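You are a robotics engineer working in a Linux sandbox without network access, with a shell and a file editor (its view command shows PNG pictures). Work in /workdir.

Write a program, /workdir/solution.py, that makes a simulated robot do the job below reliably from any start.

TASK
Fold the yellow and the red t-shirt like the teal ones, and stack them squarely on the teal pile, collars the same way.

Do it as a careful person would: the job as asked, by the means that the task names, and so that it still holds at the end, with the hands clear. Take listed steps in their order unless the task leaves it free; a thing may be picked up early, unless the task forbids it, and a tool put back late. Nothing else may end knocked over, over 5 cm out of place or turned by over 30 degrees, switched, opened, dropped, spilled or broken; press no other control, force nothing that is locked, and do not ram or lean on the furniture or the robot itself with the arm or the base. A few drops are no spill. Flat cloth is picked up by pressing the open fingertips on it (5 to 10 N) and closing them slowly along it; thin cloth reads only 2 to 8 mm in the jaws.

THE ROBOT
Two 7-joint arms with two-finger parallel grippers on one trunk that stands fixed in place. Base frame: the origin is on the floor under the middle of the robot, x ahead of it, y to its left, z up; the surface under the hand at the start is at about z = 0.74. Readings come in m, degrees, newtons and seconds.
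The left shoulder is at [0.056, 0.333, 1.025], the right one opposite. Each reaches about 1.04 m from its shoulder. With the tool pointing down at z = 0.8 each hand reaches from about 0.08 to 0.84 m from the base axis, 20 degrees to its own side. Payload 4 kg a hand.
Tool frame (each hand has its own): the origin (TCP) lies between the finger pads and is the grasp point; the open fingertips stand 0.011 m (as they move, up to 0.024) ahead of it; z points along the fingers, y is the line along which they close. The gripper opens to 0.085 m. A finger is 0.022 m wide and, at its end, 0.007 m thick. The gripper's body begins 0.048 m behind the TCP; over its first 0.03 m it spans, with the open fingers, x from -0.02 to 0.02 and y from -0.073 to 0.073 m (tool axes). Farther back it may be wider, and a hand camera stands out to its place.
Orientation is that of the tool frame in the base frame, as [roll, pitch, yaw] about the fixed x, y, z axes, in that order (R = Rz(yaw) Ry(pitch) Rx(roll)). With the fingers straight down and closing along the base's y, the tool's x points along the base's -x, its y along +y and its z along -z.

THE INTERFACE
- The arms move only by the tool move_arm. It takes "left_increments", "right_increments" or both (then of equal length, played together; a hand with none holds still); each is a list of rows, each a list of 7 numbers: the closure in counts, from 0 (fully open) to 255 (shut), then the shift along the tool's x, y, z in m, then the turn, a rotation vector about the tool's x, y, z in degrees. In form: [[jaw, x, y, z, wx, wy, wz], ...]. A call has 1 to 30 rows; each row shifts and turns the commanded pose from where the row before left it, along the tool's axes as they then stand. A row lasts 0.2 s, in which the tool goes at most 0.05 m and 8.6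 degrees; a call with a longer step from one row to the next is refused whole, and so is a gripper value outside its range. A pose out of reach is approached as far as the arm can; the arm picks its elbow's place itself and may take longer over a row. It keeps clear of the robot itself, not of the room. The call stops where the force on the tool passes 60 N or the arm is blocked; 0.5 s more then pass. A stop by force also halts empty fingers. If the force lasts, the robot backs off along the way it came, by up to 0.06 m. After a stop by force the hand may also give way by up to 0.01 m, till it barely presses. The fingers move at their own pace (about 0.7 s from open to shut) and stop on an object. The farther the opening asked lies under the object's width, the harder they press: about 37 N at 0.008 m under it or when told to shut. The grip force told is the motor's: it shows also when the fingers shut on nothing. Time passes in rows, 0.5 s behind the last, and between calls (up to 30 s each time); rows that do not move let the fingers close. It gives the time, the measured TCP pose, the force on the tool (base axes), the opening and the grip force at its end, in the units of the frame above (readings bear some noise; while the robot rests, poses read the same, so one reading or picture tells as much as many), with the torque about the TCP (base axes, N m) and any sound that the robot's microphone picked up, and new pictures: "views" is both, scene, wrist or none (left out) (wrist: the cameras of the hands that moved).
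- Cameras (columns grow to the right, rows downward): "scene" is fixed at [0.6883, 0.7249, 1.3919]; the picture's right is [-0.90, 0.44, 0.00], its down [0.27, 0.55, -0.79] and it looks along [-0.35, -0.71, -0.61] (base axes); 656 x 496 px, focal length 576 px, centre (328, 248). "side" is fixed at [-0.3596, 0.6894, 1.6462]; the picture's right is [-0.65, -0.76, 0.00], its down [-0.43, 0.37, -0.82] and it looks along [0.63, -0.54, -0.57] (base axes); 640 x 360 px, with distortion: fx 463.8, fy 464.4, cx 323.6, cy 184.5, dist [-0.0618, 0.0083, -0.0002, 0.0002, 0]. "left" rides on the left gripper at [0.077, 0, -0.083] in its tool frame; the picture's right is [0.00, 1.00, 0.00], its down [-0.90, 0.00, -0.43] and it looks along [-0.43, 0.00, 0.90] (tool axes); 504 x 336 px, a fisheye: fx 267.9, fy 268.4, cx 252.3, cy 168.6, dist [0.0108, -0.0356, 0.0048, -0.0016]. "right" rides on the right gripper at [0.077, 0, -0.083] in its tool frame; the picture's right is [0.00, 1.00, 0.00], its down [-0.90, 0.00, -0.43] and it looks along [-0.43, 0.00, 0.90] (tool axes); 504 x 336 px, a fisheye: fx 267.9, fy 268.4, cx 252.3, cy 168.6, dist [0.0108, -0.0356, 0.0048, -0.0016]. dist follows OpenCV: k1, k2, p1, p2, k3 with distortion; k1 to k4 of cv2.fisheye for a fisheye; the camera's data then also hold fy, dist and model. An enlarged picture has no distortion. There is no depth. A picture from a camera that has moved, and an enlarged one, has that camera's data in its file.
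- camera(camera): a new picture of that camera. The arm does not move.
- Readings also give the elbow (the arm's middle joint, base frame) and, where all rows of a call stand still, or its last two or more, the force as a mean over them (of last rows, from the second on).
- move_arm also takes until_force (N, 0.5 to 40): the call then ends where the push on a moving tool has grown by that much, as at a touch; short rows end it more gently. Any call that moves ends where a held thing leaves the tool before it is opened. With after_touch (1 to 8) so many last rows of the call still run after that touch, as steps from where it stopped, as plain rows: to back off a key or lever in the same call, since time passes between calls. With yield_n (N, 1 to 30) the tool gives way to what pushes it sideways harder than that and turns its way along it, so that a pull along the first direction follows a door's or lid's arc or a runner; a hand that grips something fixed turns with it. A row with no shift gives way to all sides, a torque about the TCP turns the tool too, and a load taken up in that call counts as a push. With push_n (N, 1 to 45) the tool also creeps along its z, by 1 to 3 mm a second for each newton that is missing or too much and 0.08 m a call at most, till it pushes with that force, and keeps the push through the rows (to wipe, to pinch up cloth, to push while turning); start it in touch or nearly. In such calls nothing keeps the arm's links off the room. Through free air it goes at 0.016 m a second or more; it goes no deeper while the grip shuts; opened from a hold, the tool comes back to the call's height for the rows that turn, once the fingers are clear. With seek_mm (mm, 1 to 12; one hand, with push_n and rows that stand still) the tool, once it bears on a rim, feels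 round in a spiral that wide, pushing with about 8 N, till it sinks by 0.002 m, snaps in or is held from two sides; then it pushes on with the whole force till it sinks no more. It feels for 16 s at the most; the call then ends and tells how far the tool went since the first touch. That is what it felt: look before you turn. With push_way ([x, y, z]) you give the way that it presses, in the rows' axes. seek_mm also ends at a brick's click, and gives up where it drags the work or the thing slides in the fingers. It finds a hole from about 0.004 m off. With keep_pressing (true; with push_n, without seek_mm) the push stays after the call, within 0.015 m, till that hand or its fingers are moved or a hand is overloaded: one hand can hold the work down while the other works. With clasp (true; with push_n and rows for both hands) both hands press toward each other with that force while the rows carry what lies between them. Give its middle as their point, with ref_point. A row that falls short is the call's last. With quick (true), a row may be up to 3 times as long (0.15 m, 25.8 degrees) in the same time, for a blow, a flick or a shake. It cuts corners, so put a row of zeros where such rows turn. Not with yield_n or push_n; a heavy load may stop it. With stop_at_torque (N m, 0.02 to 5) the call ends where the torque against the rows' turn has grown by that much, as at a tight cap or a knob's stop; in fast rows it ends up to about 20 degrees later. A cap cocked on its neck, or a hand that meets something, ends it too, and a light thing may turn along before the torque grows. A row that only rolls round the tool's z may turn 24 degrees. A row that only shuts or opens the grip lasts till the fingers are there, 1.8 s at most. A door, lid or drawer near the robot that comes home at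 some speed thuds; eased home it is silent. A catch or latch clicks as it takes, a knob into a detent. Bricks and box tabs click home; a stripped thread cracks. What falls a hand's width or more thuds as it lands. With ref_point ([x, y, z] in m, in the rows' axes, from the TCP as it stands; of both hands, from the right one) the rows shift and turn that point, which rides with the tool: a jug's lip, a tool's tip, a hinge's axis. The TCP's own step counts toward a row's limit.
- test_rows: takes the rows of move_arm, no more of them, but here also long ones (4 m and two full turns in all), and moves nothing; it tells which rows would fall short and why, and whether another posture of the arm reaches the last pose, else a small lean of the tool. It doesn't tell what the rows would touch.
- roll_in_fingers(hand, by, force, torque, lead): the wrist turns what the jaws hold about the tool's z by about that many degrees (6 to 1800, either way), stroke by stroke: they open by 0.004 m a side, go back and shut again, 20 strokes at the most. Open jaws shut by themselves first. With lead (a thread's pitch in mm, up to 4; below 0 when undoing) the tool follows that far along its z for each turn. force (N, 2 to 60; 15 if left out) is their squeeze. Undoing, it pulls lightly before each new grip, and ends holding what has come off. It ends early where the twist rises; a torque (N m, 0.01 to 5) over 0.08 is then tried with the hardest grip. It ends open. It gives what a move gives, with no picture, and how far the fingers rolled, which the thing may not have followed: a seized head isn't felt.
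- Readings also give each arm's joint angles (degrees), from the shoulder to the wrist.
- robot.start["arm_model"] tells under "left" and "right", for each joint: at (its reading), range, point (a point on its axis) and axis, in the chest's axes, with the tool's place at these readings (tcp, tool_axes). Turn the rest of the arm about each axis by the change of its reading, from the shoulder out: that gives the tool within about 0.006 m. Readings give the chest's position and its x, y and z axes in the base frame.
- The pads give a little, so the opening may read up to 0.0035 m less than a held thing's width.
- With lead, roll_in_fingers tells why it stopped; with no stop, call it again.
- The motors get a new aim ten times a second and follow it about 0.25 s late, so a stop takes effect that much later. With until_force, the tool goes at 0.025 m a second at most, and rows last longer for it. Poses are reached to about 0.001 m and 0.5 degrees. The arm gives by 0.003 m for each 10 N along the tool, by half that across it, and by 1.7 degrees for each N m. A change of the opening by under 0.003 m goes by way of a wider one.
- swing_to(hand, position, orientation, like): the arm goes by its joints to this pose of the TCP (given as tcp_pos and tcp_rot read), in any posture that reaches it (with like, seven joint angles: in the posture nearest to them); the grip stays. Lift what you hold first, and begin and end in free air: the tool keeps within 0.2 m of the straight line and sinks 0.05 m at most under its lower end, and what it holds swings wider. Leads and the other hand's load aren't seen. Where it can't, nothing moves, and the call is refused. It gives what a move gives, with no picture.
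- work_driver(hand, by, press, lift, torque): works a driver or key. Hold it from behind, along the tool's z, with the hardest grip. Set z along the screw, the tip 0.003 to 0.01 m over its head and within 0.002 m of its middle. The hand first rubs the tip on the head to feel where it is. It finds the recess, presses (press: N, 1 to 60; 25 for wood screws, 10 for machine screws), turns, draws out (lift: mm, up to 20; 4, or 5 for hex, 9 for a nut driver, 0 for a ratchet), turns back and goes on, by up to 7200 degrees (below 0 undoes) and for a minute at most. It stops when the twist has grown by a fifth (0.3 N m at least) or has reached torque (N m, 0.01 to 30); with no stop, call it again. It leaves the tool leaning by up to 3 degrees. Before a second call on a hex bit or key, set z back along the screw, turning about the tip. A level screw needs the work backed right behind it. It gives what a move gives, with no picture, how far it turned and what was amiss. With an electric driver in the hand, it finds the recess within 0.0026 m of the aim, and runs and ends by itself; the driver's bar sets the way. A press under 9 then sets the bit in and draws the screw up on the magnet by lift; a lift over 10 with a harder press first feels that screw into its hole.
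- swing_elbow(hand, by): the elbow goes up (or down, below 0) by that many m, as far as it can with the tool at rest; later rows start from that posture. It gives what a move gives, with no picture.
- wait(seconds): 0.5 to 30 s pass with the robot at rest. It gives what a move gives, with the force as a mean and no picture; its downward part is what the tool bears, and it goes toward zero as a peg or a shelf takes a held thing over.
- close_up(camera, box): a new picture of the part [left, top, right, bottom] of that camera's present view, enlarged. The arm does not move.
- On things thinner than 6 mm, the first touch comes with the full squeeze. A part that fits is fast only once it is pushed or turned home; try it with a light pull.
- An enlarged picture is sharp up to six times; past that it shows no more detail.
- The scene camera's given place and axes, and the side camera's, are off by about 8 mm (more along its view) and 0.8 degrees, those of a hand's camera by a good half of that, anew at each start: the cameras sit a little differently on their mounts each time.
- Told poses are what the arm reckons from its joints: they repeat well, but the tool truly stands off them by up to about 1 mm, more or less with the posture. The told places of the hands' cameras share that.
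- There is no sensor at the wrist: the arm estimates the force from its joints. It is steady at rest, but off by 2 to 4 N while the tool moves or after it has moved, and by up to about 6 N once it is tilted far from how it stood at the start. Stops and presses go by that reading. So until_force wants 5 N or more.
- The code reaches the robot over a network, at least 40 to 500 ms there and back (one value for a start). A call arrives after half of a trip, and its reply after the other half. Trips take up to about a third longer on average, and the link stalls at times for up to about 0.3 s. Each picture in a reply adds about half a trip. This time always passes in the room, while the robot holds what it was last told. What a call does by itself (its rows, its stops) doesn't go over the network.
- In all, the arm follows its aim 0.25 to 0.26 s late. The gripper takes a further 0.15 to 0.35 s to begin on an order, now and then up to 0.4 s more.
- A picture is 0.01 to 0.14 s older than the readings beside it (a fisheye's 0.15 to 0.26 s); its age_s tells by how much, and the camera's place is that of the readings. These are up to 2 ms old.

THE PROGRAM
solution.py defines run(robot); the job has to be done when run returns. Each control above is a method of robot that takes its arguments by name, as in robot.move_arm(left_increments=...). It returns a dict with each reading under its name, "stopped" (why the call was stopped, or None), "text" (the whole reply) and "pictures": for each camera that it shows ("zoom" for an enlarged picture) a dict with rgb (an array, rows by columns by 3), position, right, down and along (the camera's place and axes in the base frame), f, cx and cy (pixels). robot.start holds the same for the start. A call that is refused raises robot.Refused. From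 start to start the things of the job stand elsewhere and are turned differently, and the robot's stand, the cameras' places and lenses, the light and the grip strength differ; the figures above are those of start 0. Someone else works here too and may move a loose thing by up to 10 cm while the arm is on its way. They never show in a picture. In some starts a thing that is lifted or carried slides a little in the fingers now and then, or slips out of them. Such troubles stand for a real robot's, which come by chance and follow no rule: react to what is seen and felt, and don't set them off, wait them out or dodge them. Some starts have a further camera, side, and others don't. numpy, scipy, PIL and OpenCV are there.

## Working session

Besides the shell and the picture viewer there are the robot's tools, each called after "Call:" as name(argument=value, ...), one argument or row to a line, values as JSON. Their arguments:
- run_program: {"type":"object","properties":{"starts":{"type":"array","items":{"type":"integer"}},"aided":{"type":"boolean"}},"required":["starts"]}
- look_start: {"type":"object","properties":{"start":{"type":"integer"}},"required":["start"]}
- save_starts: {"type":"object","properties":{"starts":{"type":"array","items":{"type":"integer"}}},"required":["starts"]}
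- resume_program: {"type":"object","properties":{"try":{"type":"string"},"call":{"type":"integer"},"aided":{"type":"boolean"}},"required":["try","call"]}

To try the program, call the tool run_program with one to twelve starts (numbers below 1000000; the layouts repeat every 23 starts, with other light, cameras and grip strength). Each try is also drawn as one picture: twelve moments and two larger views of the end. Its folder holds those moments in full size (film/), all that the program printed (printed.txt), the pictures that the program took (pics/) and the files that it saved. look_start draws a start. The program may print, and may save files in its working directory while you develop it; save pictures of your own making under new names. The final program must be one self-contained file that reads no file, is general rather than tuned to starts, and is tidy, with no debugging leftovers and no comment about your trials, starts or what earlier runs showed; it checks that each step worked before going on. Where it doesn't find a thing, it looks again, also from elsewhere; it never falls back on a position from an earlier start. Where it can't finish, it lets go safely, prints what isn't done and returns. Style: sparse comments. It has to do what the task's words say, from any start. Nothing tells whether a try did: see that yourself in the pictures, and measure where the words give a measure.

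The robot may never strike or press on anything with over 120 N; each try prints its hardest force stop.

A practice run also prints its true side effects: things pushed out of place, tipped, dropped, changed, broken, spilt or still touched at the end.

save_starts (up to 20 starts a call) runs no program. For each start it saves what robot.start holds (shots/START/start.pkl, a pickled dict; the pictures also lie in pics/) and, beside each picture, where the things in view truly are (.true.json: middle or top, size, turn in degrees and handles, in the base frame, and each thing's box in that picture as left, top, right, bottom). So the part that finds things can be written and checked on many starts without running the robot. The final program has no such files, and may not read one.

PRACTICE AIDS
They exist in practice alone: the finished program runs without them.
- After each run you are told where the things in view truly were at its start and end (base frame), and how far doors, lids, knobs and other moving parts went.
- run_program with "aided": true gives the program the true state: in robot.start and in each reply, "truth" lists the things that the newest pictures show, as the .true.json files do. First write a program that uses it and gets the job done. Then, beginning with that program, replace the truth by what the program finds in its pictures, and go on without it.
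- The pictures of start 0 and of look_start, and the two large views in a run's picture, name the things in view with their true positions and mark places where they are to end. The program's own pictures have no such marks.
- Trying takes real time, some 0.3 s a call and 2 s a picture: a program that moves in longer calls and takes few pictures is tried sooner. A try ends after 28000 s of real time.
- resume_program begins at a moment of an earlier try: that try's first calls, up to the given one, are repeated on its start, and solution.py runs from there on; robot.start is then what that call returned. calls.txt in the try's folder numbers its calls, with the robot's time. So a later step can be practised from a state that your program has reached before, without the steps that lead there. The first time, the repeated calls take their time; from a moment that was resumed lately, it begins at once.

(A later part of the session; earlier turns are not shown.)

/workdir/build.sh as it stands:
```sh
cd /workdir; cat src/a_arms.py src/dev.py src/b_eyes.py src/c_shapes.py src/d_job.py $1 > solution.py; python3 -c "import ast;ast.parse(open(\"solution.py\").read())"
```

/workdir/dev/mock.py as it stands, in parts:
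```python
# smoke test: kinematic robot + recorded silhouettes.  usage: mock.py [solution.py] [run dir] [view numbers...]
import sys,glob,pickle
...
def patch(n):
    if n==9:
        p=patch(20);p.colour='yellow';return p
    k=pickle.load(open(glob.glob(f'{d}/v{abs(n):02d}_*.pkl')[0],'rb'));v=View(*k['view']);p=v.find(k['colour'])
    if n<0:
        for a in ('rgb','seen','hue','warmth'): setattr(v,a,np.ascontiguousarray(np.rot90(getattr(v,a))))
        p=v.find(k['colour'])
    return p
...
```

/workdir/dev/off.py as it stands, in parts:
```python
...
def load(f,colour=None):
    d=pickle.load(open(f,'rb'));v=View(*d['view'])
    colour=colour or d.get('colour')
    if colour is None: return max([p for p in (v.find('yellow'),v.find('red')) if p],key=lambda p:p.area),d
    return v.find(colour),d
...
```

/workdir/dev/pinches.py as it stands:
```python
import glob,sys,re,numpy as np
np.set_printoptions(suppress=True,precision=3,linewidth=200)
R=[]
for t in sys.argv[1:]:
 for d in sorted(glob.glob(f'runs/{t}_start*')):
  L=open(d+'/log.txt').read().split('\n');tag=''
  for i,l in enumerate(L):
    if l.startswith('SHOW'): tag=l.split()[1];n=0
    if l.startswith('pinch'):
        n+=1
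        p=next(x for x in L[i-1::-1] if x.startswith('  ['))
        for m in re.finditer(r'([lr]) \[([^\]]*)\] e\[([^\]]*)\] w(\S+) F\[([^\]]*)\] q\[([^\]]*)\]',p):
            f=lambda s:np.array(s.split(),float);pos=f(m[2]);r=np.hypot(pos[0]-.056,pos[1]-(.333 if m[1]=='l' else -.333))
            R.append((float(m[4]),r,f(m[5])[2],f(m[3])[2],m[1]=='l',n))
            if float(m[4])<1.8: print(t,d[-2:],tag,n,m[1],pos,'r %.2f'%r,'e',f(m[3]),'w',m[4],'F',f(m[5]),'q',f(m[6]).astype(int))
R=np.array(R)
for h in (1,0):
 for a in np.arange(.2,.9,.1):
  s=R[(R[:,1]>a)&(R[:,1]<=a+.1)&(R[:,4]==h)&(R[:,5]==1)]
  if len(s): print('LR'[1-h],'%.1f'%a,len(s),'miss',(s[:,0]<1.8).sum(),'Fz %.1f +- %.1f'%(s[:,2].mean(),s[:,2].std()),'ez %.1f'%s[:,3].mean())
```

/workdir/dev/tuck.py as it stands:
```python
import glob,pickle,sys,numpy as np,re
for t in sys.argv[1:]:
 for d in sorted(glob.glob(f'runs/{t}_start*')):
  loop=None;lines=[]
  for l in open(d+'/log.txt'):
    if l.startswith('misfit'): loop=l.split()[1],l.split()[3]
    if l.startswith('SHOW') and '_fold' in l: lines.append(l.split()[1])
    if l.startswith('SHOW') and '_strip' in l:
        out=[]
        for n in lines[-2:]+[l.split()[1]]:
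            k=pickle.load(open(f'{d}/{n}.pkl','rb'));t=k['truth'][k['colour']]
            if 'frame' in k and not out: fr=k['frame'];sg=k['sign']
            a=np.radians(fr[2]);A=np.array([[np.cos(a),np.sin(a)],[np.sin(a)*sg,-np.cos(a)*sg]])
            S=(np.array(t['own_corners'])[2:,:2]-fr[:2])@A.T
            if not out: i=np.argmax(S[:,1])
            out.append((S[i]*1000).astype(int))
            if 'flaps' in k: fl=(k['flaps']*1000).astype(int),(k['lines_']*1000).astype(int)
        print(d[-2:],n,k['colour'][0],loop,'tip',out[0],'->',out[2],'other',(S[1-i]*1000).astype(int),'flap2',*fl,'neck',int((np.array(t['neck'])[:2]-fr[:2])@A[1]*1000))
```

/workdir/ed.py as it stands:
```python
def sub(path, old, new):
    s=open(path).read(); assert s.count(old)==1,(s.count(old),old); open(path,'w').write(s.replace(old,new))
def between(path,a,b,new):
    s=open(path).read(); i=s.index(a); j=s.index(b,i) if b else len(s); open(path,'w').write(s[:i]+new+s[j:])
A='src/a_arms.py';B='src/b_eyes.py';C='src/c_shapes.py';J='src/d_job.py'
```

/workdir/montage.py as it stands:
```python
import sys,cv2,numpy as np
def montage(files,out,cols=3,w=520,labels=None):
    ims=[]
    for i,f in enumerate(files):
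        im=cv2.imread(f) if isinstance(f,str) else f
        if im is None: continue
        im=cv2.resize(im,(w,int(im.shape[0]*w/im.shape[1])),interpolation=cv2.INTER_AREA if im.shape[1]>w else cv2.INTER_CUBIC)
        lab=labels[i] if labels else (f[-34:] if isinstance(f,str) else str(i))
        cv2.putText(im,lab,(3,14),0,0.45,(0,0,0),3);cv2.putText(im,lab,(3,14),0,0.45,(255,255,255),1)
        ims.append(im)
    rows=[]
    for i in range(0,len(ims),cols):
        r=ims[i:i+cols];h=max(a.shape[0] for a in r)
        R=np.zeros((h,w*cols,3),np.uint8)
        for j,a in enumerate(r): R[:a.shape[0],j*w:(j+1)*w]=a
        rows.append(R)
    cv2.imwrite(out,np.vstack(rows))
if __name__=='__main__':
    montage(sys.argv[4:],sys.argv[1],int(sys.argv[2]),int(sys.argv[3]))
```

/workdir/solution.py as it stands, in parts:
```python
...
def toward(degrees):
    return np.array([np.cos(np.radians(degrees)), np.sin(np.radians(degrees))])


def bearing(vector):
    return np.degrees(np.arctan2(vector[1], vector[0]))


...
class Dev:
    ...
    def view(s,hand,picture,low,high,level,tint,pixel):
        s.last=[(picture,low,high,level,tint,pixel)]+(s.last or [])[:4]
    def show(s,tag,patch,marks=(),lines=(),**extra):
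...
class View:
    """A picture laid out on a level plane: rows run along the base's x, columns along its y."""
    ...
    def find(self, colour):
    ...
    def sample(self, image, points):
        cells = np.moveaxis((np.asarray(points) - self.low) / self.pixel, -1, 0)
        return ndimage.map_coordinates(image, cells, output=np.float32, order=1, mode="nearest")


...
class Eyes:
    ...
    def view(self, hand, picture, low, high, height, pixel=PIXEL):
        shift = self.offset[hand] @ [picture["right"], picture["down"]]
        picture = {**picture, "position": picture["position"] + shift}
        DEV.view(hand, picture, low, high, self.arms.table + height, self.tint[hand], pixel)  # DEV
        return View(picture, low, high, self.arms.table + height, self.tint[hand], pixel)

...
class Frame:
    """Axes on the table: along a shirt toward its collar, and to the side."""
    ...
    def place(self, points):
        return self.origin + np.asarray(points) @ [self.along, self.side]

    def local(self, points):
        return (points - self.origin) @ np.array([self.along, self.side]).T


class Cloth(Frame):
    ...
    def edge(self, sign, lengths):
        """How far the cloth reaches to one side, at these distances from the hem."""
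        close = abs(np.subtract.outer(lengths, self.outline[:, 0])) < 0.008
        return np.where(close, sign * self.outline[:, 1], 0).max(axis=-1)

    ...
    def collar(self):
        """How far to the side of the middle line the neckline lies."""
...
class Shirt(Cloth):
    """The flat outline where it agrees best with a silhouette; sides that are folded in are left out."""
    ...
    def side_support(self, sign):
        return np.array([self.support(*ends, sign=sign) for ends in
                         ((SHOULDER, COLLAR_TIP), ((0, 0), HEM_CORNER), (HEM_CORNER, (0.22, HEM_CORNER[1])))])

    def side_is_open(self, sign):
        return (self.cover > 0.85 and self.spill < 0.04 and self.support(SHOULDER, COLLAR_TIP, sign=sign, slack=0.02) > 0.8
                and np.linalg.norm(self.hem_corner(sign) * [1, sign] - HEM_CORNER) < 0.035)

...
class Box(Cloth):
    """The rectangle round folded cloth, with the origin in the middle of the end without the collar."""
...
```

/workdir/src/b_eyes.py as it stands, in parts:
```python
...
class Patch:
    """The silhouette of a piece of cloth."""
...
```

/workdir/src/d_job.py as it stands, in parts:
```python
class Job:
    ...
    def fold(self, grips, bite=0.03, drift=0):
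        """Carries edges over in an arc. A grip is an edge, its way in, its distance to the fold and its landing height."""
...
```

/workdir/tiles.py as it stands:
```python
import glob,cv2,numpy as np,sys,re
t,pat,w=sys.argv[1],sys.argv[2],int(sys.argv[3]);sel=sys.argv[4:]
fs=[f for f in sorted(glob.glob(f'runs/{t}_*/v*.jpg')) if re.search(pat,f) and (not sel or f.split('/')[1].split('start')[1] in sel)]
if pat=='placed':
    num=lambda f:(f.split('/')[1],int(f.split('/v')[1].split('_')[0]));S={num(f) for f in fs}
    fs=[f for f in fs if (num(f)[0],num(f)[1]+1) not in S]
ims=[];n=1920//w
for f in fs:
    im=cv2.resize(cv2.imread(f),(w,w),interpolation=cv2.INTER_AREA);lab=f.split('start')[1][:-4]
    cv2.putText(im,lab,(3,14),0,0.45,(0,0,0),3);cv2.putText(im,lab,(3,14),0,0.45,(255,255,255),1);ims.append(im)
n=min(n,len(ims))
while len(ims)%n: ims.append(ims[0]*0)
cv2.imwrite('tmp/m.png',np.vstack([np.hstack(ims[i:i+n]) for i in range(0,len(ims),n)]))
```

```bash
cd /workdir && cat dev/off.py; cat > dev/sides.py <<'E'
import glob,pickle,sys
exec(open('solution.py').read())
for t in sys.argv[1:]:
 for d in sorted(glob.glob(f'runs/{t}_start*')):
  side=None;n=0
  for l in open(d+'/log.txt'):
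    if l.startswith('SHOW') and '_side' in l: side=l.split()[1];flip=l.split()[6];w=[]
    if l.startswith('pinch') and side: w=l.split()[1:]
    if l.startswith('span'): span=l.split()[1]
    if l.startswith('misfit'):
        k=pickle.load(open(f'{d}/{side}.pkl','rb'));s=Shirt(View(*k['view']).find(k['colour']))
        print(d[-2:],side,k['colour'][0],flip[0],'ang %4d'%s.angle,'edges %.3f %.3f'%(s.edge(1,.35),s.edge(-1,.35)),'open',int(s.side_is_open(1)),int(s.side_is_open(-1)),'sup %.1f %.1f'%(s.side_support(1).sum(),s.side_support(-1).sum()),*w,span,'-> misfit',l.split()[1][:4],'loop',l.split()[3])
E
python3 dev/sides.py 028
```

```text
import sys,glob,pickle,os
sys.path.insert(0,'/workdir')
exec(''.join(open('/workdir/src/'+f).read() for f in ('a_arms.py','dev.py','b_eyes.py','c_shapes.py')))
from montage import montage
def load(f,colour=None):
    d=pickle.load(open(f,'rb'));v=View(*d['view'])
    colour=colour or d.get('colour')
    if colour is None: return max([p for p in (v.find('yellow'),v.find('red')) if p],key=lambda p:p.area),d
    return v.find(colour),d
def draw(patch,lines=(),marks=(),crop=0.04):
    v=patch.view;im=v.rgb[...,::-1].copy();px=lambda p:tuple(int(round(q)) for q in ((np.array(p)-v.low)/v.pixel)[::-1])
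    for l in lines: cv2.polylines(im,[np.array([px(p) for p in l])],True,(255,255,255),1,cv2.LINE_AA)
    for p in marks: cv2.circle(im,px(p),5,(255,60,0),2)
    if crop:
        a,b=np.maximum(px(patch.low-crop),0),px(patch.high+crop);im=im[a[1]:b[1],a[0]:b[0]]
    return im
24 v08_side y F ang  173 edges 0.230 0.112 open 1 0 sup 2.6 0.7 2.9 3.6 0.398 -> misfit 9.35 loop 0.139
24 v09_side y F ang  -96 edges 0.180 0.224 open 1 0 sup 2.5 2.1 2.3 2.9 0.387 -> misfit 13.7 loop 0.17
24 v10_side y F ang  -84 edges 0.200 0.172 open 0 1 sup 1.9 2.7 2.3 2.3 0.396 -> misfit 18.3 loop 0.156
24 v11_side y F ang  -99 edges 0.179 0.225 open 0 0 sup 1.7 1.9 2.3 2.9 0.408 -> misfit 30.7 loop 0.13
24 v13_side y F ang -103 edges 0.225 0.204 open 1 0 sup 2.3 1.6 2.3 2.0 0.4 -> misfit 5.21 loop 0.193
24 v23_side y F ang   11 edges 0.179 0.138 open 1 0 sup 2.8 2.2 4.0 3.2 0.382 -> misfit 6.18 loop 0.165
24 v36_side r F ang   10 edges 0.181 0.190 open 1 1 sup 3.0 2.4 3.2 3.2 0.386 -> misfit 8.17 loop 0.167
24 v37_side r F ang   85 edges 0.166 0.206 open 1 1 sup 3.0 2.1 3.6 2.3 0.389 -> misfit 6.16 loop 0.175
24 v57_side r F ang -154 edges 0.175 0.120 open 1 0 sup 1.9 0.3 2.0 2.9 0.395 -> misfit 6.18 loop 0.172
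26 v03_side y F ang   28 edges 0.150 0.161 open 1 0 sup 2.8 1.0 2.4 2.7 0.379 -> misfit 9.26 loop 0.157
26 v04_side y F ang   82 edges 0.167 0.193 open 1 1 sup 2.8 1.7 2.1 2.4 0.403 -> misfit 7.13 loop 0.183
26 v17_side r F ang   14 edges 0.181 0.167 open 1 0 sup 3.0 1.8 2.4 2.7 0.393 -> misfit 5.23 loop 0.159
30 v04_side y F ang   13 edges 0.174 0.184 open 1 0 sup 2.7 2.0 4.3 3.1 0.355 -> misfit 6.41 loop 0.159
30 v05_side y F ang   83 edges 0.167 0.228 open 1 1 sup 2.7 2.9 3.7 2.8 0.373 -> misfit 9.30 loop 0.181
30 v06_side y F ang   94 edges 0.227 0.182 open 1 1 sup 2.2 3.0 2.8 2.5 0.388 -> misfit 4.07 loop 0.167
30 v19_side r F ang   11 edges 0.193 0.183 open 1 1 sup 3.0 2.1 1.9 2.8 0.387 -> misfit 6.27 loop 0.182
31 v03_side y F ang   37 edges 0.206 0.132 open 1 0 sup 2.6 0.6 2.7 3.2 0.397 -> misfit 6.89 loop 0.206
31 v16_side r F ang   12 edges 0.211 0.177 open 1 1 sup 2.9 2.1 2.7 3.2 0.393 -> misfit 6.25 loop 0.164
31 v17_side r F ang   85 edges 0.181 0.231 open 1 1 sup 3.0 2.6 3.2 3.2 0.381 -> misfit 8.83 loop 0.188
31 v18_side r F ang   99 edges 0.230 0.202 open 1 1 sup 2.1 2.9 2.7 4.8 0.393 -> misfit 5.97 loop 0.187
33 v04_side y F ang   11 edges 0.198 0.189 open 1 1 sup 2.8 3.0 2.0 2.9 0.393 -> misfit 8.60 loop 0.17
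33 v08_side y F ang -172 edges 0.109 0.192 open 0 1 sup 2.0 3.0 3.2 3.2 0.401 -> misfit 5.53 loop 0.162
33 v20_side r F ang   34 edges 0.189 0.142 open 1 0 sup 2.8 0.8 2.9 2.9 0.399 -> misfit 11.0 loop 0.168
33 v21_side r F ang   87 edges 0.187 0.181 open 1 1 sup 3.0 1.7 3.2 2.9 0.39 -> misfit 6.16 loop 0.175
38 v04_side y F ang   35 edges 0.219 0.136 open 1 0 sup 2.9 0.8 3.2 2.8 0.409 -> misfit 6.21 loop 0.206
38 v21_side y T ang -105 edges 0.224 0.237 open 0 1 sup 2.0 3.0 3.2 3.2 0.398 -> misfit 7.02 loop 0.14
38 v22_side y F ang  -92 edges 0.162 0.220 open 1 1 sup 3.0 2.6 2.4 2.8 0.406 -> misfit 6.80 loop 0.177
38 v34_side r F ang   21 edges 0.189 0.156 open 1 0 sup 2.8 1.1 2.4 3.2 0.404 -> misfit 5.02 loop 0.149
38 v35_side r F ang   88 edges 0.167 0.223 open 1 1 sup 3.0 3.0 2.8 2.4 0.397 -> misfit 7.34 loop 0.182
41 v04_side y F ang   12 edges 0.191 0.171 open 1 0 sup 3.0 2.0 3.1 5.3 0.382 -> misfit 6.46 loop 0.159
41 v05_side y F ang   87 edges 0.179 0.229 open 1 1 sup 3.0 2.3 3.1 3.6 0.376 -> misfit 7.76 loop 0.161
41 v06_side y F ang   94 edges 0.226 0.196 open 1 1 sup 2.0 2.6 2.8 3.1 0.39 -> misfit 4.87 loop 0.164
41 v07_side y F ang   83 edges 0.182 0.217 open 1 1 sup 3.0 3.0 3.1 2.8 0.393 -> misfit 6.79 loop 0.16
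41 v08_side y F ang   93 edges 0.230 0.182 open 1 1 sup 2.5 2.4 3.9 2.8 0.385 -> misfit 6.09 loop 0.173
41 v21_side r F ang   13 edges 0.186 0.171 open 1 0 sup 2.5 1.8 2.8 2.5 0.396 -> misfit 8.80 loop 0.155
41 v22_side r F ang   83 edges 0.175 0.215 open 1 0 sup 3.0 2.1 3.9 3.6 0.374 -> misfit 10.1 loop 0.161
43 v05_side y F ang   12 edges 0.189 0.200 open 1 0 sup 2.9 2.0 2.9 2.9 0.399 -> misfit 5.45 loop 0.165
43 v06_side y F ang   86 edges 0.183 0.233 open 1 1 sup 3.0 2.8 3.2 2.4 0.393 -> misfit 12.0 loop 0.183
43 v07_side y F ang  103 edges 0.226 0.201 open 0 1 sup 1.9 2.5 2.9 2.4 0.386 -> misfit 6.07 loop 0.172
43 v20_side r F ang   11 edges 0.183 0.192 open 1 1 sup 2.8 2.2 4.0 2.9 0.372 -> misfit 8.01 loop 0.171
43 v21_side r F ang   83 edges 0.189 0.228 open 1 0 sup 3.0 2.2 3.5 3.5 0.379 -> misfit 8.97 loop 0.176
43 v22_side r F ang  102 edges 0.227 0.200 open 1 0 sup 2.8 2.3 2.9 1.9 0.397 -> misfit 10.5 loop 0.173
43 v23_side r F ang   75 edges 0.190 0.229 open 1 1 sup 2.3 2.1 3.5 2.4 0.393 -> misfit 14.5 loop 0.159
43 v24_side r F ang  103 edges 0.221 0.194 open 0 0 sup 1.9 2.1 2.9 2.4 0.382 -> misfit 4.14 loop 0.192
43 v39_side r T ang -108 edges 0.231 0.228 open 1 0 sup 2.2 1.6 2.9 3.2 0.394 -> misfit 4.64 loop 0.139
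43 v40_side r F ang  -85 edges 0.236 0.155 open 1 1 sup 2.9 3.0 4.0 3.2 0.394 -> misfit 5.37 loop 0.165
43 v41_side r F ang  -99 edges 0.182 0.211 open 1 1 sup 3.0 3.0 2.9 0.393 -> misfit 6.77 loop 0.155
43 v42_side r F ang  -87 edges 0.234 0.181 open 1 1 sup 2.5 2.5 3.5 2.4 0.396 -> misfit 5.30 loop 0.182
```

```bash
cd /workdir
grep -l "flip True" runs/02*/log.txt | while read f; do grep -A8 "_side.*flip True" $f | grep "^SHOW" | head -0; done
python3 - <<'E'
import glob,cv2,numpy as np
ims=[]
for f in sorted(glob.glob('/workdir/runs/02*/log.txt')):
    S=[l.split() for l in open(f) if l.startswith('SHOW')]
    for a,b in zip(S,S[1:]):
        if 'side' in a[1] and 'True' in a:
            im=cv2.resize(cv2.imread(f[:-7]+b[1]+'.jpg'),(480,480));cv2.putText(im,f[14:25]+b[1],(3,14),0,0.5,(255,255,255),1);ims.append(im)
print(len(ims))
while len(ims)%4: ims.append(ims[0]*0)
cv2.imwrite('/workdir/tmp/m.png',np.vstack([np.hstack(ims[i:i+4]) for i in range(0,len(ims),4)]))
E
```

```text
2
```

View /workdir/tmp/m.png

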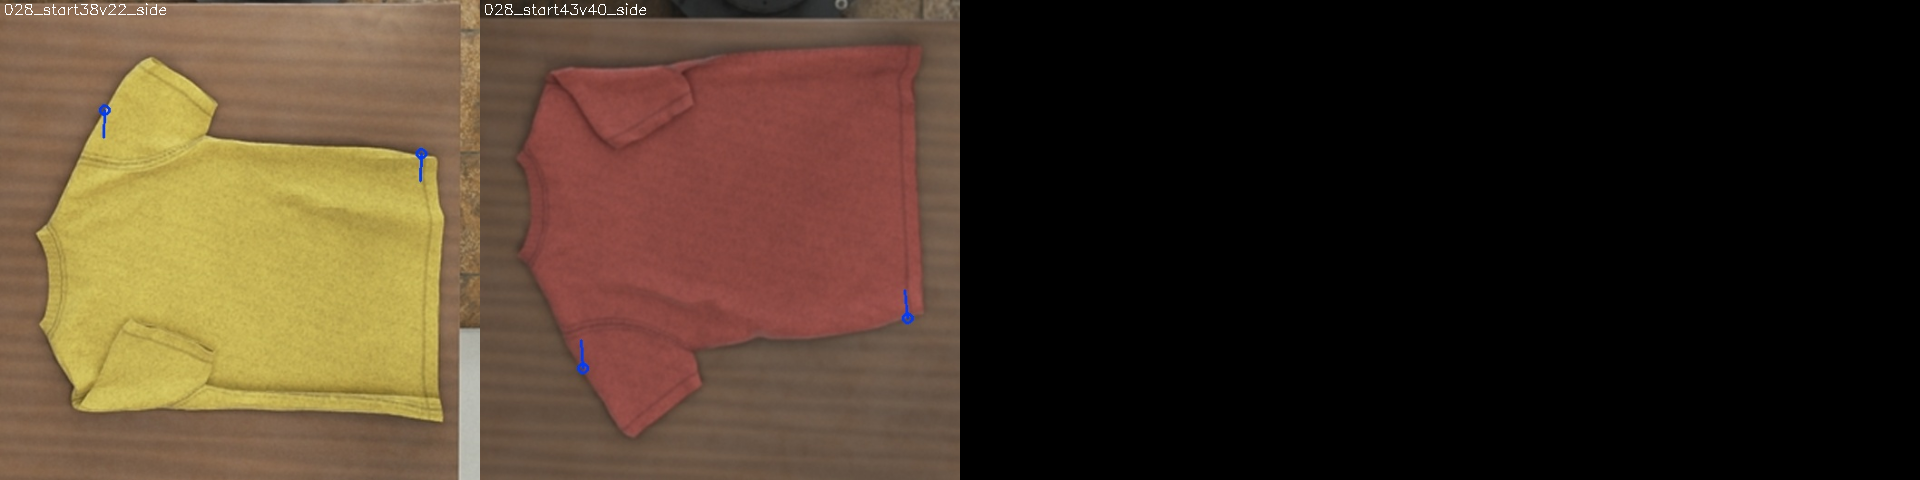

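```bash
cd /workdir && cat > dev/edges.py <<'E'
import glob,pickle,sys
exec(open('solution.py').read())
for t in sys.argv[1:2]:
 R=[]
 for d in sorted(glob.glob(f'runs/{t}_start*')):
  if sys.argv[2:] and d.split('start')[1] not in sys.argv[2:]: continue
  fs=sorted(glob.glob(d+'/v*.pkl'))
  for i,f in enumerate(fs):
    if 'strip' in f:
        k=pickle.load(open(f,'rb'));k0=pickle.load(open(fs[i-2],'rb'));sg=k0['sign'];b=Box(View(*k['view']).find(k['colour']),k0['frame'][2]);tr=k['truth'][k['colour']]
        n=b.local(np.array(tr['neck'][:2]))[1];h=np.sort(b.local(np.array(tr['own_corners'])[:2,:2])[:,1]*sg)[::-1];u=np.array([.03,.12,.21,.3,.37])
        r=np.r_[b.edge(sg,u),b.edge(-sg,u),n*sg,b.collar()*sg,h]*1000;R.append(r);print(d[-2:],f[-13:-10],k['colour'][0],'near' if (sg*b.side)[0]<0 else 'far ',r.astype(int))
 print('free edges, held edges, true neck, seen neck, hem corners\n',np.mean(R,0).round(),'\n',np.std(R,0).round())
E
python3 dev/edges.py 028
```

```text
24 v16 y near [ 81  88  91  93  98  81  90  93  94  93  -2   0   7 -20]
24 v26 y far  [ 80  83  87  88  90  78  83  87  90  90  -6  -4  -5 -23]
24 v40 r near [ 81  85  90  89  89  81  84  87  90  91  -6   0  10 -15]
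24 v60 r near [ 84  84  93  96  98  87  94  93  94  84   8  13   8 -49]
26 v07 y near [ 89  97  97  98  99  89  96  98  98  99   0  -7  22 -24]
30 v09 y far  [ 80  82  87  90  93  76  83  88  94  88   9   5  -1 -13]
30 v22 r far  [79 84 87 87 86 75 82 90 89 89  1  3 19  0]
31 v06 y far  [ 78  86  87  91  96  78  85  90  90  94  -4 -12  -9 -29]
31 v21 r far  [81 88 88 89 87 77 82 88 91 94  0 -4 14  2]
33 v11 y far  [ 86  97  88  86  91  70  80  88  96 102 -12 -15  25  -3]
33 v24 r near [77 89 92 92 89 76 83 87 98 94  4  2 21 -1]
38 v07 y far  [ 86  87  89  93  95  83  89  91  92  93   0   1  15 -31]
38 v25 y far  [ 81  92  96  89  88  81  90  93  93  95 -20 -17  17 -45]
38 v38 r near [ 84  96 104 102  97  93  97 100  96  94  16  14  22 -38]
41 v11 y far  [ 79  81  92  89  87  80  82  86  89  90  -5  -6   3 -20]
43 v10 y far  [ 80  87  89  91  95  78  87  92  94  93   7   3  68 -15]
43 v27 r far  [ 77  89  96  90  90  84  86  90  92  94  -1   0  23 -30]
43 v45 r near [ 82  87  88  89  91  71  83  91  90  93  -3   1  13 -29]
free edges, held edges, true neck, seen neck, hem corners
 [ 82.  88.  92.  92.  93.  80.  87.  91.  93.  93.  -1.  -1.  15. -22.] 
 [ 3.  5.  4.  4.  4.  6.  5.  4.  3.  4.  8.  9. 16. 15.]
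```

```bash
cd /workdir && cat > tmp/collar.py <<'E'
import glob,pickle,sys
exec(open('solution.py').read())
acc=[];ims=[]
for f in sorted(glob.glob('runs/028_*/v*_placed.pkl'))[1::2]:
    k=pickle.load(open(f,'rb'));v=View(*k['view']);p=v.find(k['colour']);t=k['truth'][k['colour']]
    n=np.array(t['neck'][:2]);C=np.array(t['corners'])[:,:2];b=C[np.argsort(C[:,0])[:2]].mean(0)
    fr=Frame(n,bearing(n-b));L=np.log(np.float32(v.rgb).sum(2)+10)
    r=cv2.GaussianBlur(L,(0,0),2.5)-cv2.GaussianBlur(L,(0,0),0.9)
    g=np.moveaxis(np.mgrid[-0.1:0.03:.001,-.1:.1:.001],0,-1)
    a=v.sample(r*(p.depths>0.003),fr.place(g));acc.append(a)
ims=[np.uint8(np.clip(128+a*1500,0,255)) for a in acc]+[np.uint8(np.clip(128+np.mean(acc,0)*4000,0,255)),np.uint8(np.clip(np.mean(np.abs(acc),0)*5000,0,255))]
cv2.imwrite('tmp/m.png',cv2.resize(np.vstack([np.hstack(ims[i:i+6]) for i in range(0,18,6)]),None,fx=1.6,fy=1.6))
E
python3 tmp/collar.py
```

```text
(no output)
```

View /workdir/tmp/m.png

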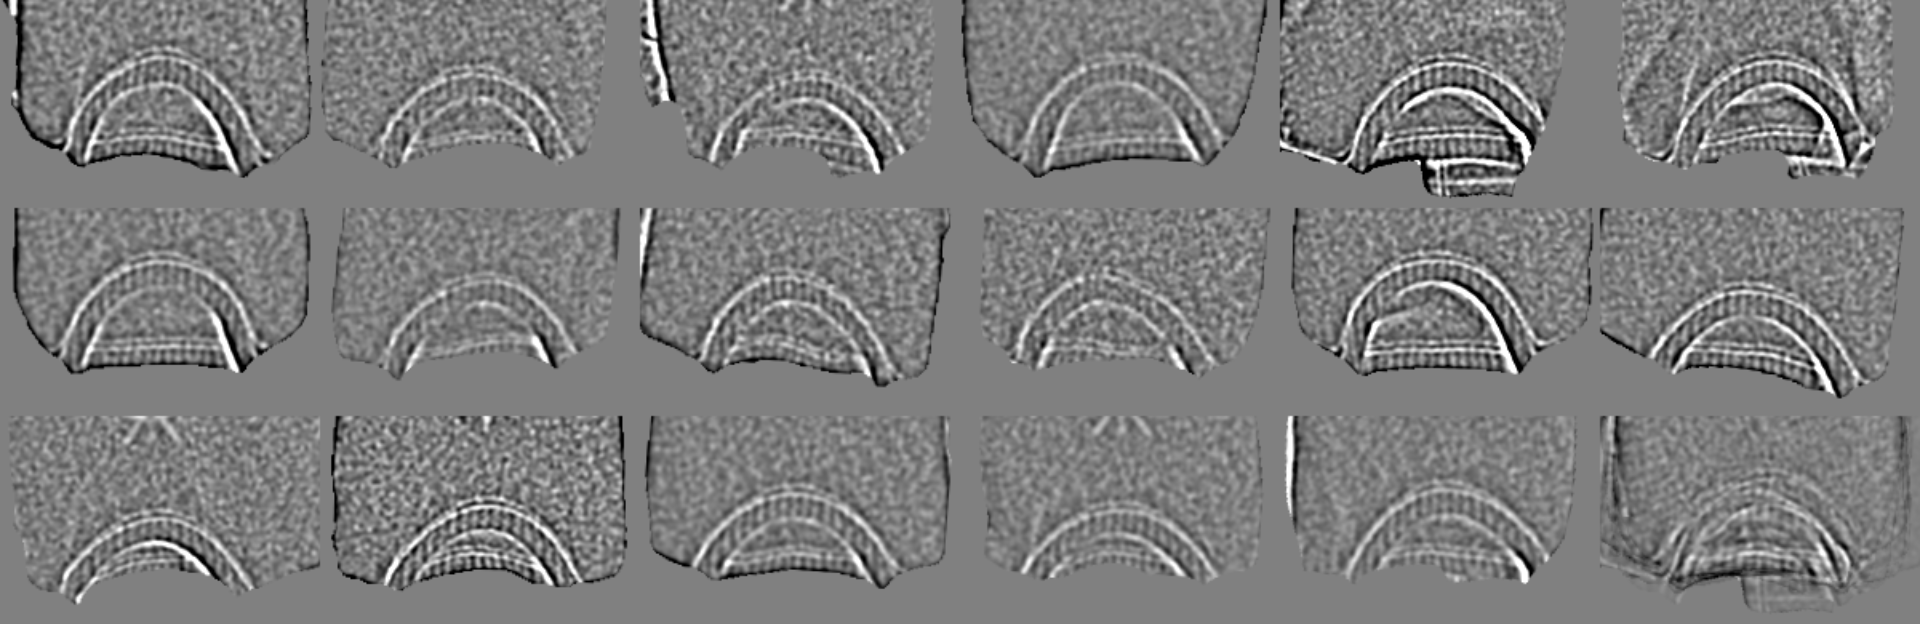

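```bash
cd /workdir && python3 - <<'E'
from ed import *
s=open(C).read().rstrip('\n')+'''

    def collar_on_top(self):
        """Where the two arcs of the collar's band are centred, and how clearly they show."""
        shade = -np.log(np.float32(self.patch.view.rgb).sum(axis=2) + 10)
        lines = cv2.GaussianBlur(shade, (0, 0), 1.8) - cv2.GaussianBlur(shade, (0, 0), 4)
        lines = np.tanh(lines / (3 * np.median(abs(lines[self.patch.mask])))) * (self.patch.depths > 0.004)
        arcs = np.vstack([radius * toward(np.arange(120, 241, 4)).T for radius in (0.038, 0.055)])
        centres = np.mgrid[self.length - 0.06:self.length + 0.02:0.002, -0.06:0.06:0.002].reshape(2, -1).T
        scores = self.patch.view.sample(lines, self.place(centres[:, None] + arcs)).mean(axis=1)
        return centres[scores.argmax()], scores.max()


'''
open(C,'w').write(s)
E
sh build.sh; cat > dev/placed.py <<'E'
import glob,pickle,sys
exec(open('solution.py').read())
for t in sys.argv[1:]:
 fs=sorted(glob.glob(f'runs/{t}_*/v*_placed.pkl'));num=lambda f:(f.split('/')[1],int(f.split('/v')[1].split('_')[0]));S={num(f) for f in fs}
 for f in fs:
    if (num(f)[0],num(f)[1]+1) in S: continue
    k=pickle.load(open(f,'rb'));v=View(*k['view']);p=v.find(k['colour']);t=k['truth'][k['colour']];b=Box(p,0);c,s=b.collar_on_top()
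    teal=np.array(k['truth']['folded0.77']['centre'][:2]);C=np.array(t['corners'])[:,:2]-teal;n=np.array(t['neck'][:2])
    I=lambda x:(np.array(x)*1000).round().astype(int)
    print(f[5:8],f.split('start')[1][:-11],k['colour'][0],'size',I([b.length,b.width,b.overhang]),'fill %.2f'%(p.area/b.length/b.width),'ang %.0f'%b.angle,'collar',I(c-[b.length,0]),'%.2f'%s,'true',I(b.local(n)-[b.length,0]),'neck-teal',I(n-teal),'back',I(np.sort(C[:,0])[:2]),'seen',I(p.low-teal),I(p.high-teal))
E
python3 dev/placed.py 025 028 027
```

```text
025 24/v12 y size [219 175  14] fill 0.97 ang 2 collar [-38   8] 0.35 true [-10   0] neck-teal [97  9] back [-112  -98] seen [-117  -97] [108 100]
025 24/v23 r size [218 188   9] fill 0.95 ang 4 collar [-28   4] 0.34 true [-13  -3] neck-teal [93 15] back [-108  -98] seen [-117  -91] [110 111]
025 25/v12 y size [223 189  12] fill 0.98 ang 1 collar [-10 -12] 0.65 true [ -9 -18] neck-teal [103 -14] back [-105 -103] seen [-116  -95] [111 110]
025 25/v21 r size [224 185   7] fill 0.96 ang 2 collar [-28 -10] 0.36 true [-12  -2] neck-teal [99  1] back [-114 -102] seen [-118  -98] [113  99]
025 30/v12 y size [219 194  17] fill 0.96 ang 0 collar [-8 14] 0.66 true [-9  9] neck-teal [93 16] back [-115 -111] seen [-123 -108] [101 112]
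025 30/v24 r size [221 177  11] fill 0.94 ang 5 collar [-24 -18] 0.73 true [-19 -20] neck-teal [80 -8] back [-121 -113] seen [-130  -92] [102 109]
025 31/v12 y size [222 171   4] fill 0.97 ang 5 collar [-10 -12] 0.61 true [-10 -12] neck-teal [102   1] back [-107  -97] seen [-113  -92] [112  97]
025 31/v23 r size [220 184  10] fill 0.96 ang 6 collar [-16 -16] 0.52 true [-14 -18] neck-teal [100  -7] back [-112  -90] seen [-114  -94] [113 107]
025 33/v12 y size [225 190   9] fill 0.96 ang 4 collar [-14 -16] 0.53 true [-15 -24] neck-teal [103 -10] back [-103  -98] seen [-114  -96] [114 114]
025 33/v23 r size [222 220  10] fill 0.96 ang 0 collar [-34 -26] 0.38 true [  3 -35] neck-teal [123 -26] back [-101  -88] seen [-111 -110] [120 128]
028 24/v32 y size [224 182  11] fill 0.96 ang 3 collar [-20   0] 0.65 true [-12   2] neck-teal [95 17] back [-113 -110] seen [-120  -92] [105 111]
028 24/v46 r size [214 176   4] fill 0.96 ang 0 collar [-8 10] 0.71 true [-9 13] neck-teal [77  8] back [-124 -113] seen [-132  -97] [87 84]
028 24/v66 r size [218 184   8] fill 0.94 ang -0 collar [-10  16] 0.55 true [-11  11] neck-teal [87 11] back [-119 -105] seen [-126 -100] [99 94]
028 26/v13 y size [244 189   5] fill 0.95 ang -1 collar [-24   6] 0.66 true [-15   8] neck-teal [113   6] back [-108 -103] seen [-120  -98] [127 100]
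028 30/v15 y size [222 188  17] fill 0.97 ang 3 collar [-32  42] 0.76 true [-25  35] neck-teal [79 45] back [-117 -103] seen [-122 -106] [103 108]
028 30/v28 r size [216 171   5] fill 0.97 ang 1 collar [-20  12] 0.75 true [-13   5] neck-teal [77  5] back [-118 -116] seen [-128  -90] [89 89]
028 31/v12 y size [234 180   8] fill 0.97 ang 4 collar [-20  -6] 0.64 true [-8 -7] neck-teal [112   1] back [-108 -105] seen [-119  -93] [117  97]
028 31/v27 r size [219 175   7] fill 0.95 ang 4 collar [-10   2] 0.47 true [-10   1] neck-teal [99 -1] back [-113  -98] seen [-117  -99] [112  82]
028 33/v17 y size [228 188  10] fill 0.97 ang -2 collar [-12   8] 0.64 true [-10  14] neck-teal [107   8] back [-101  -99] seen [-115 -107] [118  99]
028 33/v30 r size [220 179   4] fill 0.96 ang 2 collar [-10 -10] 0.69 true [-9 -1] neck-teal [88  7] back [-120 -107] seen [-127  -93] [94 98]
028 38/v13 y size [247 183   7] fill 0.98 ang 3 collar [-22  -8] 0.72 true [-7 -4] neck-teal [118  -1] back [-112 -109] seen [-127  -98] [126  94]
028 38/v31 y size [229 203   9] fill 0.96 ang 1 collar [-8 18] 0.71 true [-15  24] neck-teal [107  18] back [-101  -98] seen [-110 -117] [121  99]
028 38/v44 r size [222 199   5] fill 0.94 ang 8 collar [ -2 -18] 0.80 true [-20 -13] neck-teal [88 -5] back [-115  -92] seen [-119 -115] [110 104]
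028 41/v17 y size [219 181   4] fill 0.98 ang 2 collar [0 2] 0.68 true [-11   0] neck-teal [99  7] back [-104 -101] seen [-113  -90] [111 100]
028 43/v16 y size [223 183   7] fill 0.97 ang 3 collar [-6  0] 0.66 true [-8  4] neck-teal [96  6] back [-109 -108] seen [-124  -98] [104  97]
028 43/v33 r size [209 175   5] fill 0.97 ang 5 collar [ 4 -2] 0.62 true [-7  1] neck-teal [79 20] back [-117 -111] seen [-125  -84] [ 87 107]
028 43/v51 r size [213 179   7] fill 0.97 ang 11 collar [-8 14] 0.64 true [-9  9] neck-teal [68 30] back [-134 -113] seen [-135 -102] [ 87 102]
027 23/v14 y size [218 176  15] fill 0.95 ang 3 collar [ 18 -54] 0.28 true [-47   7] neck-teal [66 15] back [-109  -98] seen [-118 -100] [114  96]
027 23/v28 r size [213 179  12] fill 0.92 ang 1 collar [-44 -14] 0.57 true [-38 -12] neck-teal [ 66 -17] back [-103  -96] seen [-114 -103] [105  97]
027 24/v16 y size [201 184  20] fill 0.96 ang -5 collar [ 18 -28] 0.20 true [-47  -6] neck-teal [69 -9] back [-98 -63] seen [-107 -102] [124  99]
027 24/v29 r size [214 174  11] fill 0.94 ang -3 collar [-44   2] 0.63 true [-44   0] neck-teal [66 -3] back [-108  -78] seen [-113  -91] [112  94]
027 25/v14 y size [210 191  11] fill 0.86 ang -1 collar [-34  -6] 0.75 true [-56 -12] neck-teal [ 46 -19] back [-109  -93] seen [-120 -110] [103  91]
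027 25/v26 r size [221 187  15] fill 0.93 ang 3 collar [-52   4] 0.59 true [-42   1] neck-teal [66 10] back [-107  -99] seen [-119 -104] [112 108]
027 26/v16 y size [210 195  18] fill 0.96 ang -2 collar [-60  -8] 0.39 true [-51 -10] neck-teal [62 -7] back [-110  -80] seen [-116 -100] [115 108]
027 26/v29 r size [223 185   8] fill 0.94 ang 4 collar [-46  -2] 0.72 true [-42   7] neck-teal [65  9] back [-104 -103] seen [-121 -103] [111  95]
027 30/v16 y size [208 225  12] fill 0.91 ang -1 collar [-54 -18] 0.10 true [-110  129] neck-teal [ -3 158] back [-89 -75] seen [-112  -89] [106 155]
027 30/v30 r size [191 214   8] fill 0.92 ang -6 collar [-48 -46] 0.23 true [-100  128] neck-teal [ 17 158] back [-73 -69] seen [-95 -86] [ 96 150]
027 31/v16 y size [214 189  10] fill 0.89 ang 3 collar [-36   4] 0.59 true [-38   4] neck-teal [66  1] back [-111 -106] seen [-118 -104] [108  93]
027 31/v30 r size [220 168  10] fill 0.92 ang 6 collar [-54  -4] 0.51 true [-52  -4] neck-teal [65 -2] back [-99 -91] seen [-114  -94] [124  92]
027 41/v17 y size [214 192  14] fill 0.94 ang 2 collar [-56 -18] 0.61 true [-43 -15] neck-teal [ 73 -14] back [-108  -89] seen [-114 -101] [114  99]
027 41/v31 r size [212 232  18] fill 0.83 ang 6 collar [-2 -2] 0.18 true [-86  98] neck-teal [ -7 144] back [-156  -48] seen [-145  -73] [ 89 176]
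```

```bash
cd /workdir && for s in 38 43; do tail -22 runs/028_start$s/log.txt | cut -c1-170; grep -B9 "v02_pile" runs/028_start$s/log.txt | cut -c1-170| head -6; done; python3 - <<'E'
import cv2,numpy as np
a=[cv2.resize(cv2.imread('/workdir/runs/028_start'+f),(480,480)) for f in ('38/v44_placed.jpg','38/v46_pile.jpg','43/v51_placed.jpg','43/v53_pile.jpg')]
cv2.imwrite('/workdir/tmp/m.png',np.hstack(a))
E
```

```text
  [452] n2 t=1397.5 real=2788 r [ 0.297 -0.532  0.842] e[0 0 0] w85.2 F[ 1 -2  2] q[ -8  24  42 129 -27  36  80]
  [453] n24 t=1400.2 real=2808 r [ 0.297 -0.532  0.804] e[ 0 -1 83] w85.2 F[ 2 -3  4] q[-15  29  34 132 -35  28  86] stopped in row 10 (right hand): the force on the tool
  [454] n3 t=1401.4 real=2817 r [ 0.297 -0.532  0.9  ] e[-1  0 -2] w85.2 F[ 0 -3 -1] q[ -2  15  47 125 -16  46  68]
  [455] swing t=1403.2 right [4.0, 22.0, 38.0, 113.0, -18.0, 50.0, 52.0] [3.0, 21.0, 37.0, 115.0, -16.0, 49.0, 52.0] None
  [456] n1 t=1404.0 real=2821 l [0.47  0.33  1.043] e[0 0 0] w34.8 F[-2  1  0] q[ 0 15  0 90  0 75  0] r [ 0.393 -0.488  0.902] e[0 0 0] w85.2 F[-2 -1  0] q[  2  21  37 1
  [457] n2 t=1405.0 real=2823 r [ 0.393 -0.489  0.842] e[-1 -1  0] w85.2 F[ 0 -1  1] q[ -2  28  32 119 -23  39  57]
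  [458] n24 t=1407.1 real=2840 r [ 0.394 -0.489  0.816] e[ 0 -1 95] w85.2 F[ 1 -2  3] q[ -5  31  29 120 -26  35  60] stopped in row 8 (right hand): the force on the tool 
  [459] n2 t=1408.1 real=2846 r [ 0.392 -0.489  0.901] e[-1  0 -1] w85.2 F[ 2 -1  0] q[  1  21  35 115 -16  49  51]
  [460] n1 t=1409.0 real=2848 l [0.47  0.33  1.043] e[0 0 0] w34.8 F[-1  1  0] q[ 0 15  0 90  0 75  0] r [ 0.434 -0.481  0.901] e[ 1  1 -1] w85.2 F[ 1 -2  0] q[  2  25  3
  [461] n2 t=1410.0 real=2850 r [ 0.433 -0.482  0.843] e[0 0 1] w85.2 F[ 0 -3  1] q[  0  31  31 113 -23  42  54]
  [462] n24 t=1412.2 real=2864 r [ 0.434 -0.482  0.814] e[ 1 -1 93] w85.2 F[ 1 -2  4] q[ -2  34  28 114 -26  38  56] stopped in row 8 (right hand): the force on the tool 
  [463] n2 t=1413.2 real=2871 r [ 0.433 -0.482  0.901] e[-1  1 -1] w85.2 F[ 0 -2 -2] q[  2  24  33 109 -17  51  48]
  [464] swing t=1417.7 right [-86.0, -17.0, -18.0, 90.0, -29.0, 95.0, 62.0] [-81.0, -16.0, -15.0, 90.0, -28.0, 94.0, 62.0] None
  [465] n1 t=1418.5 real=2877 l [0.47  0.33  1.043] e[0 0 0] w34.8 F[-2  2  1] q[ 0 15  0 90  0 75  0] r [ 0.305 -0.489  1.234] e[0 0 0] w85.2 F[-1 -2 -1] q[-81 -16 -16  
SHOW v44_placed red call 466 size [0.222, 0.199, 0.005, -0.022] off [-0.007, -0.0] turn 3.74 pile [0.386, -0.492, 4.26] top 0.835
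  [468] swing t=1422.9 right [-7.0, 18.0, -30.0, 118.0, 34.0, 61.0, 51.0] [-7.0, 18.0, -29.0, 118.0, 34.0, 60.0, 52.0] None
  [469] n1 t=1423.7 real=2881 l [0.47  0.33  1.043] e[0 0 0] w34.8 F[-1  2  0] q[ 0 15  0 90  0 75  0] r [ 0.385 -0.351  0.925] e[ 0 -1  0] w85.2 F[ 0 -3  2] q[ -7  18 -2
  [470] n30 t=1430.5 real=2925 r [ 0.386 -0.585  0.885] e[  1   0 -40] w85.2 F[ 0 -2  1] q[-39  24 -21 118  47  42  78]
  [471] n1 t=1432.1 real=2926 r [ 0.387 -0.585  0.926] e[1 0 1] w85.2 F[-1 -2  1] q[-42  19 -24 115  41  47  86]
  [472] swing t=1436.9 right [-53.0, 17.0, 35.0, 60.0, -36.0, 101.0, 77.0] [-54.0, 17.0, 33.0, 60.0, -36.0, 102.0, 77.0] None
  [473] n1 t=1437.7 real=2929 l [0.47  0.33  1.043] e[0 1 0] w34.8 F[0 0 1] q[ 0 15  0 90  0 75  0] r [ 0.305 -0.733  1.234] e[0 0 0] w85.2 F[ 1 -2  1] q[-54  17  33  60 
SHOW v46_pile ('teal', 'yellow', 'red') call 474 centre [0.392, -0.735] angle 4.428 size [0.237, 0.219] top None
elbow -0.522 call 35
  [36] n3 t=102.4 real=80 r [ 0.384 -0.735  0.915] e[0 0 1] w0.0 F[ 1 -1 -1] q[-38  36  23  84 -15  64  64]
elbow -0.593 call 37
  [37] swing t=107.8 right [-52.0, 50.0, 19.0, 51.0, -14.0, 81.0, 157.0] [-53.0, 50.0, 16.0, 50.0, -12.0, 81.0, 156.0] None
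  [38] n1 t=109.1 real=87 l [0.47  0.33  1.031] e[1 0 0] w85.2 F[-2  1  2] q[-2 15 -2 91  0 74  0] r [ 0.385 -0.872  0.921] e[0 1 0] w85.2 F[0 0 1] q[-53  50  16  52 -12 
  [39] n30 t=115.7 real=94 r [ 0.385 -0.632  0.88 ] e[  0   1 -40] w85.2 F[ 0 -2 -1] q[-30  30  19 102 -12  51 145]
  [556] n24 t=1759.0 real=3562 r [ 0.375 -0.481  0.816] e[ 1 -1 96] w85.6 F[ 2 -1  5] q[ -3  29  30 124 -27  32  64] stopped in row 8 (right hand): the force on the tool 
  [557] n2 t=1760.2 real=3572 r [ 0.374 -0.48   0.902] e[-1  0 -1] w85.1 F[ 2 -1  0] q[  4  18  38 118 -15  48  54]
  [558] n1 t=1761.7 real=3573 l [0.47  0.33  1.043] e[0 0 0] w35.5 F[-2  0  3] q[ 1 15  2 90 -1 75  1] r [ 0.413 -0.473  0.904] e[ 0 -1  1] w85.1 F[2 0 0] q[  5  22  36 1
  [559] n2 t=1762.8 real=3575 r [ 0.412 -0.471  0.843] e[-1  0 -1] w85.1 F[2 1 0] q[  2  29  33 117 -24  41  58]
  [560] n24 t=1765.0 real=3593 r [ 0.414 -0.472  0.815] e[ 1  0 94] w85.1 F[ 2 -1  5] q[ -1  32  30 118 -27  36  60] stopped in row 8 (right hand): the force on the tool 
  [561] n2 t=1766.8 real=3603 r [ 0.413 -0.47   0.902] e[ 0  2 -1] w85.1 F[ 1 -1 -1] q[  5  22  36 112 -17  51  51]
  [562] swing t=1771.4 right [-86.0, -18.0, -17.0, 91.0, -30.0, 96.0, 63.0] [-81.0, -16.0, -14.0, 90.0, -28.0, 94.0, 62.0] None
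  [563] n1 t=1772.2 real=3606 l [0.47  0.33  1.043] e[0 0 0] w35.5 F[-2  0  4] q[ 1 15  2 90 -1 75  1] r [ 0.301 -0.485  1.234] e[1 0 0] w85.1 F[ 2 -2  1] q[-81 -16 -15  
SHOW v51_placed red call 564 size [0.213, 0.179, 0.007, 0.002] off [-0.023, 0.005] turn 6.843 pile [0.38, -0.487, 4.466] top 0.836
MISHAP! its edges are off the pile's
  [566] n4 t=1774.8 real=3610 l [0.47  0.329 1.042] e[ 0 -1  0] w40.3 F[-2  0  3] q[ 1 14  2 91  0 75  0] r [ 0.299 -0.485  1.234] e[-1  0  0] w85.1 F[ 3 -2  1] q[-81 -17
  [567] swing t=1779.0 right [-8.0, 17.0, -32.0, 119.0, 34.0, 61.0, 50.0] [-8.0, 18.0, -32.0, 118.0, 34.0, 60.0, 51.0] None
  [568] n1 t=1779.9 real=3614 l [0.47  0.33  1.042] e[ 0  1 -1] w40.3 F[-1 -1  2] q[ 1 15  2 90  0 76  1] r [ 0.38  -0.348  0.926] e[0 0 1] w85.1 F[ 4 -1  1] q[ -8  18 -3
  [569] n30 t=1786.5 real=3665 r [ 0.379 -0.485  0.883] e[ -1   0 -42] w85.1 F[3 0 0] q[-29  21 -27 124  47  46  61]
  [570] n1 t=1787.3 real=3666 r [ 0.379 -0.485  0.924] e[ 0  1 -1] w85.1 F[ 4 -1  0] q[-32  16 -30 121  40  52  70]
  [571] swing t=1793.0 right [5.0, 8.0, 88.0, 76.0, -34.0, 98.0, 77.0] [-6.0, 1.0, 68.0, 77.0, -26.0, 94.0, 70.0] None
  [572] n1 t=1793.8 real=3670 l [0.47  0.33  1.043] e[0 0 1] w40.3 F[-3 -1  3] q[ 1 14  2 90 -1 75  1] r [ 0.301 -0.632  1.234] e[0 0 0] w85.1 F[ 4 -1  0] q[ -6   1  68  
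  [574] swing t=1799.5 right [52.0, -8.0, 28.0, 83.0, 14.0, 79.0, -23.0] [47.0, -8.0, 25.0, 84.0, 13.0, 78.0, -22.0] None
  [575] n1 t=1800.3 real=3675 l [0.47  0.331 1.041] e[ 0  1 -1] w40.3 F[-2  1  2] q[ 1 15  2 90  0 75  1] r [ 0.445 -0.258  1.234] e[1 0 0] w85.1 F[ 4 -1  1] q[ 47  -8  2
  [577] swing t=1805.2 right [-16.0, 13.0, 46.0, 67.0, -31.0, 90.0, 56.0] [-15.0, 12.0, 47.0, 67.0, -31.0, 91.0, 57.0] None
  [578] n1 t=1806.0 real=3680 l [0.47  0.33  1.042] e[0 0 0] w40.3 F[-3  1  2] q[ 1 15  2 90 -1 75  1] r [ 0.444 -0.62   1.234] e[0 1 0] w85.1 F[ 3 -1  1] q[-15  12  47  
SHOW v53_pile ('teal', 'yellow') call 579 centre [0.444, -0.638] angle 12.759 size [0.112, 0.19] top None
  [36] n3 t=99.8 real=79 r [ 0.383 -0.635  0.914] e[-1  0  0] w0.0 F[ 1 -1 -1] q[-25  27  27  99 -14  57  57]
elbow -0.508 call 37
  [37] swing t=105.5 right [-41.0, 38.0, 23.0, 76.0, -15.0, 69.0, 156.0] [-42.0, 38.0, 22.0, 75.0, -14.0, 69.0, 155.0] None
  [38] n1 t=106.8 real=86 l [0.47 0.33 1.03] e[ 0  0 -1] w85.1 F[-2 -2  1] q[-1 15 -1 92  0 73  0] r [ 0.384 -0.771  0.921] e[0 0 0] w84.8 F[ 1  0 -1] q[-42  38  21  76 -
elbow -0.512 call 38
  [39] n30 t=113.4 real=93 r [ 0.384 -0.63   0.879] e[  0   1 -41] w84.8 F[ 0 -1 -1] q[-27  30  23 102 -14  51 148]
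```

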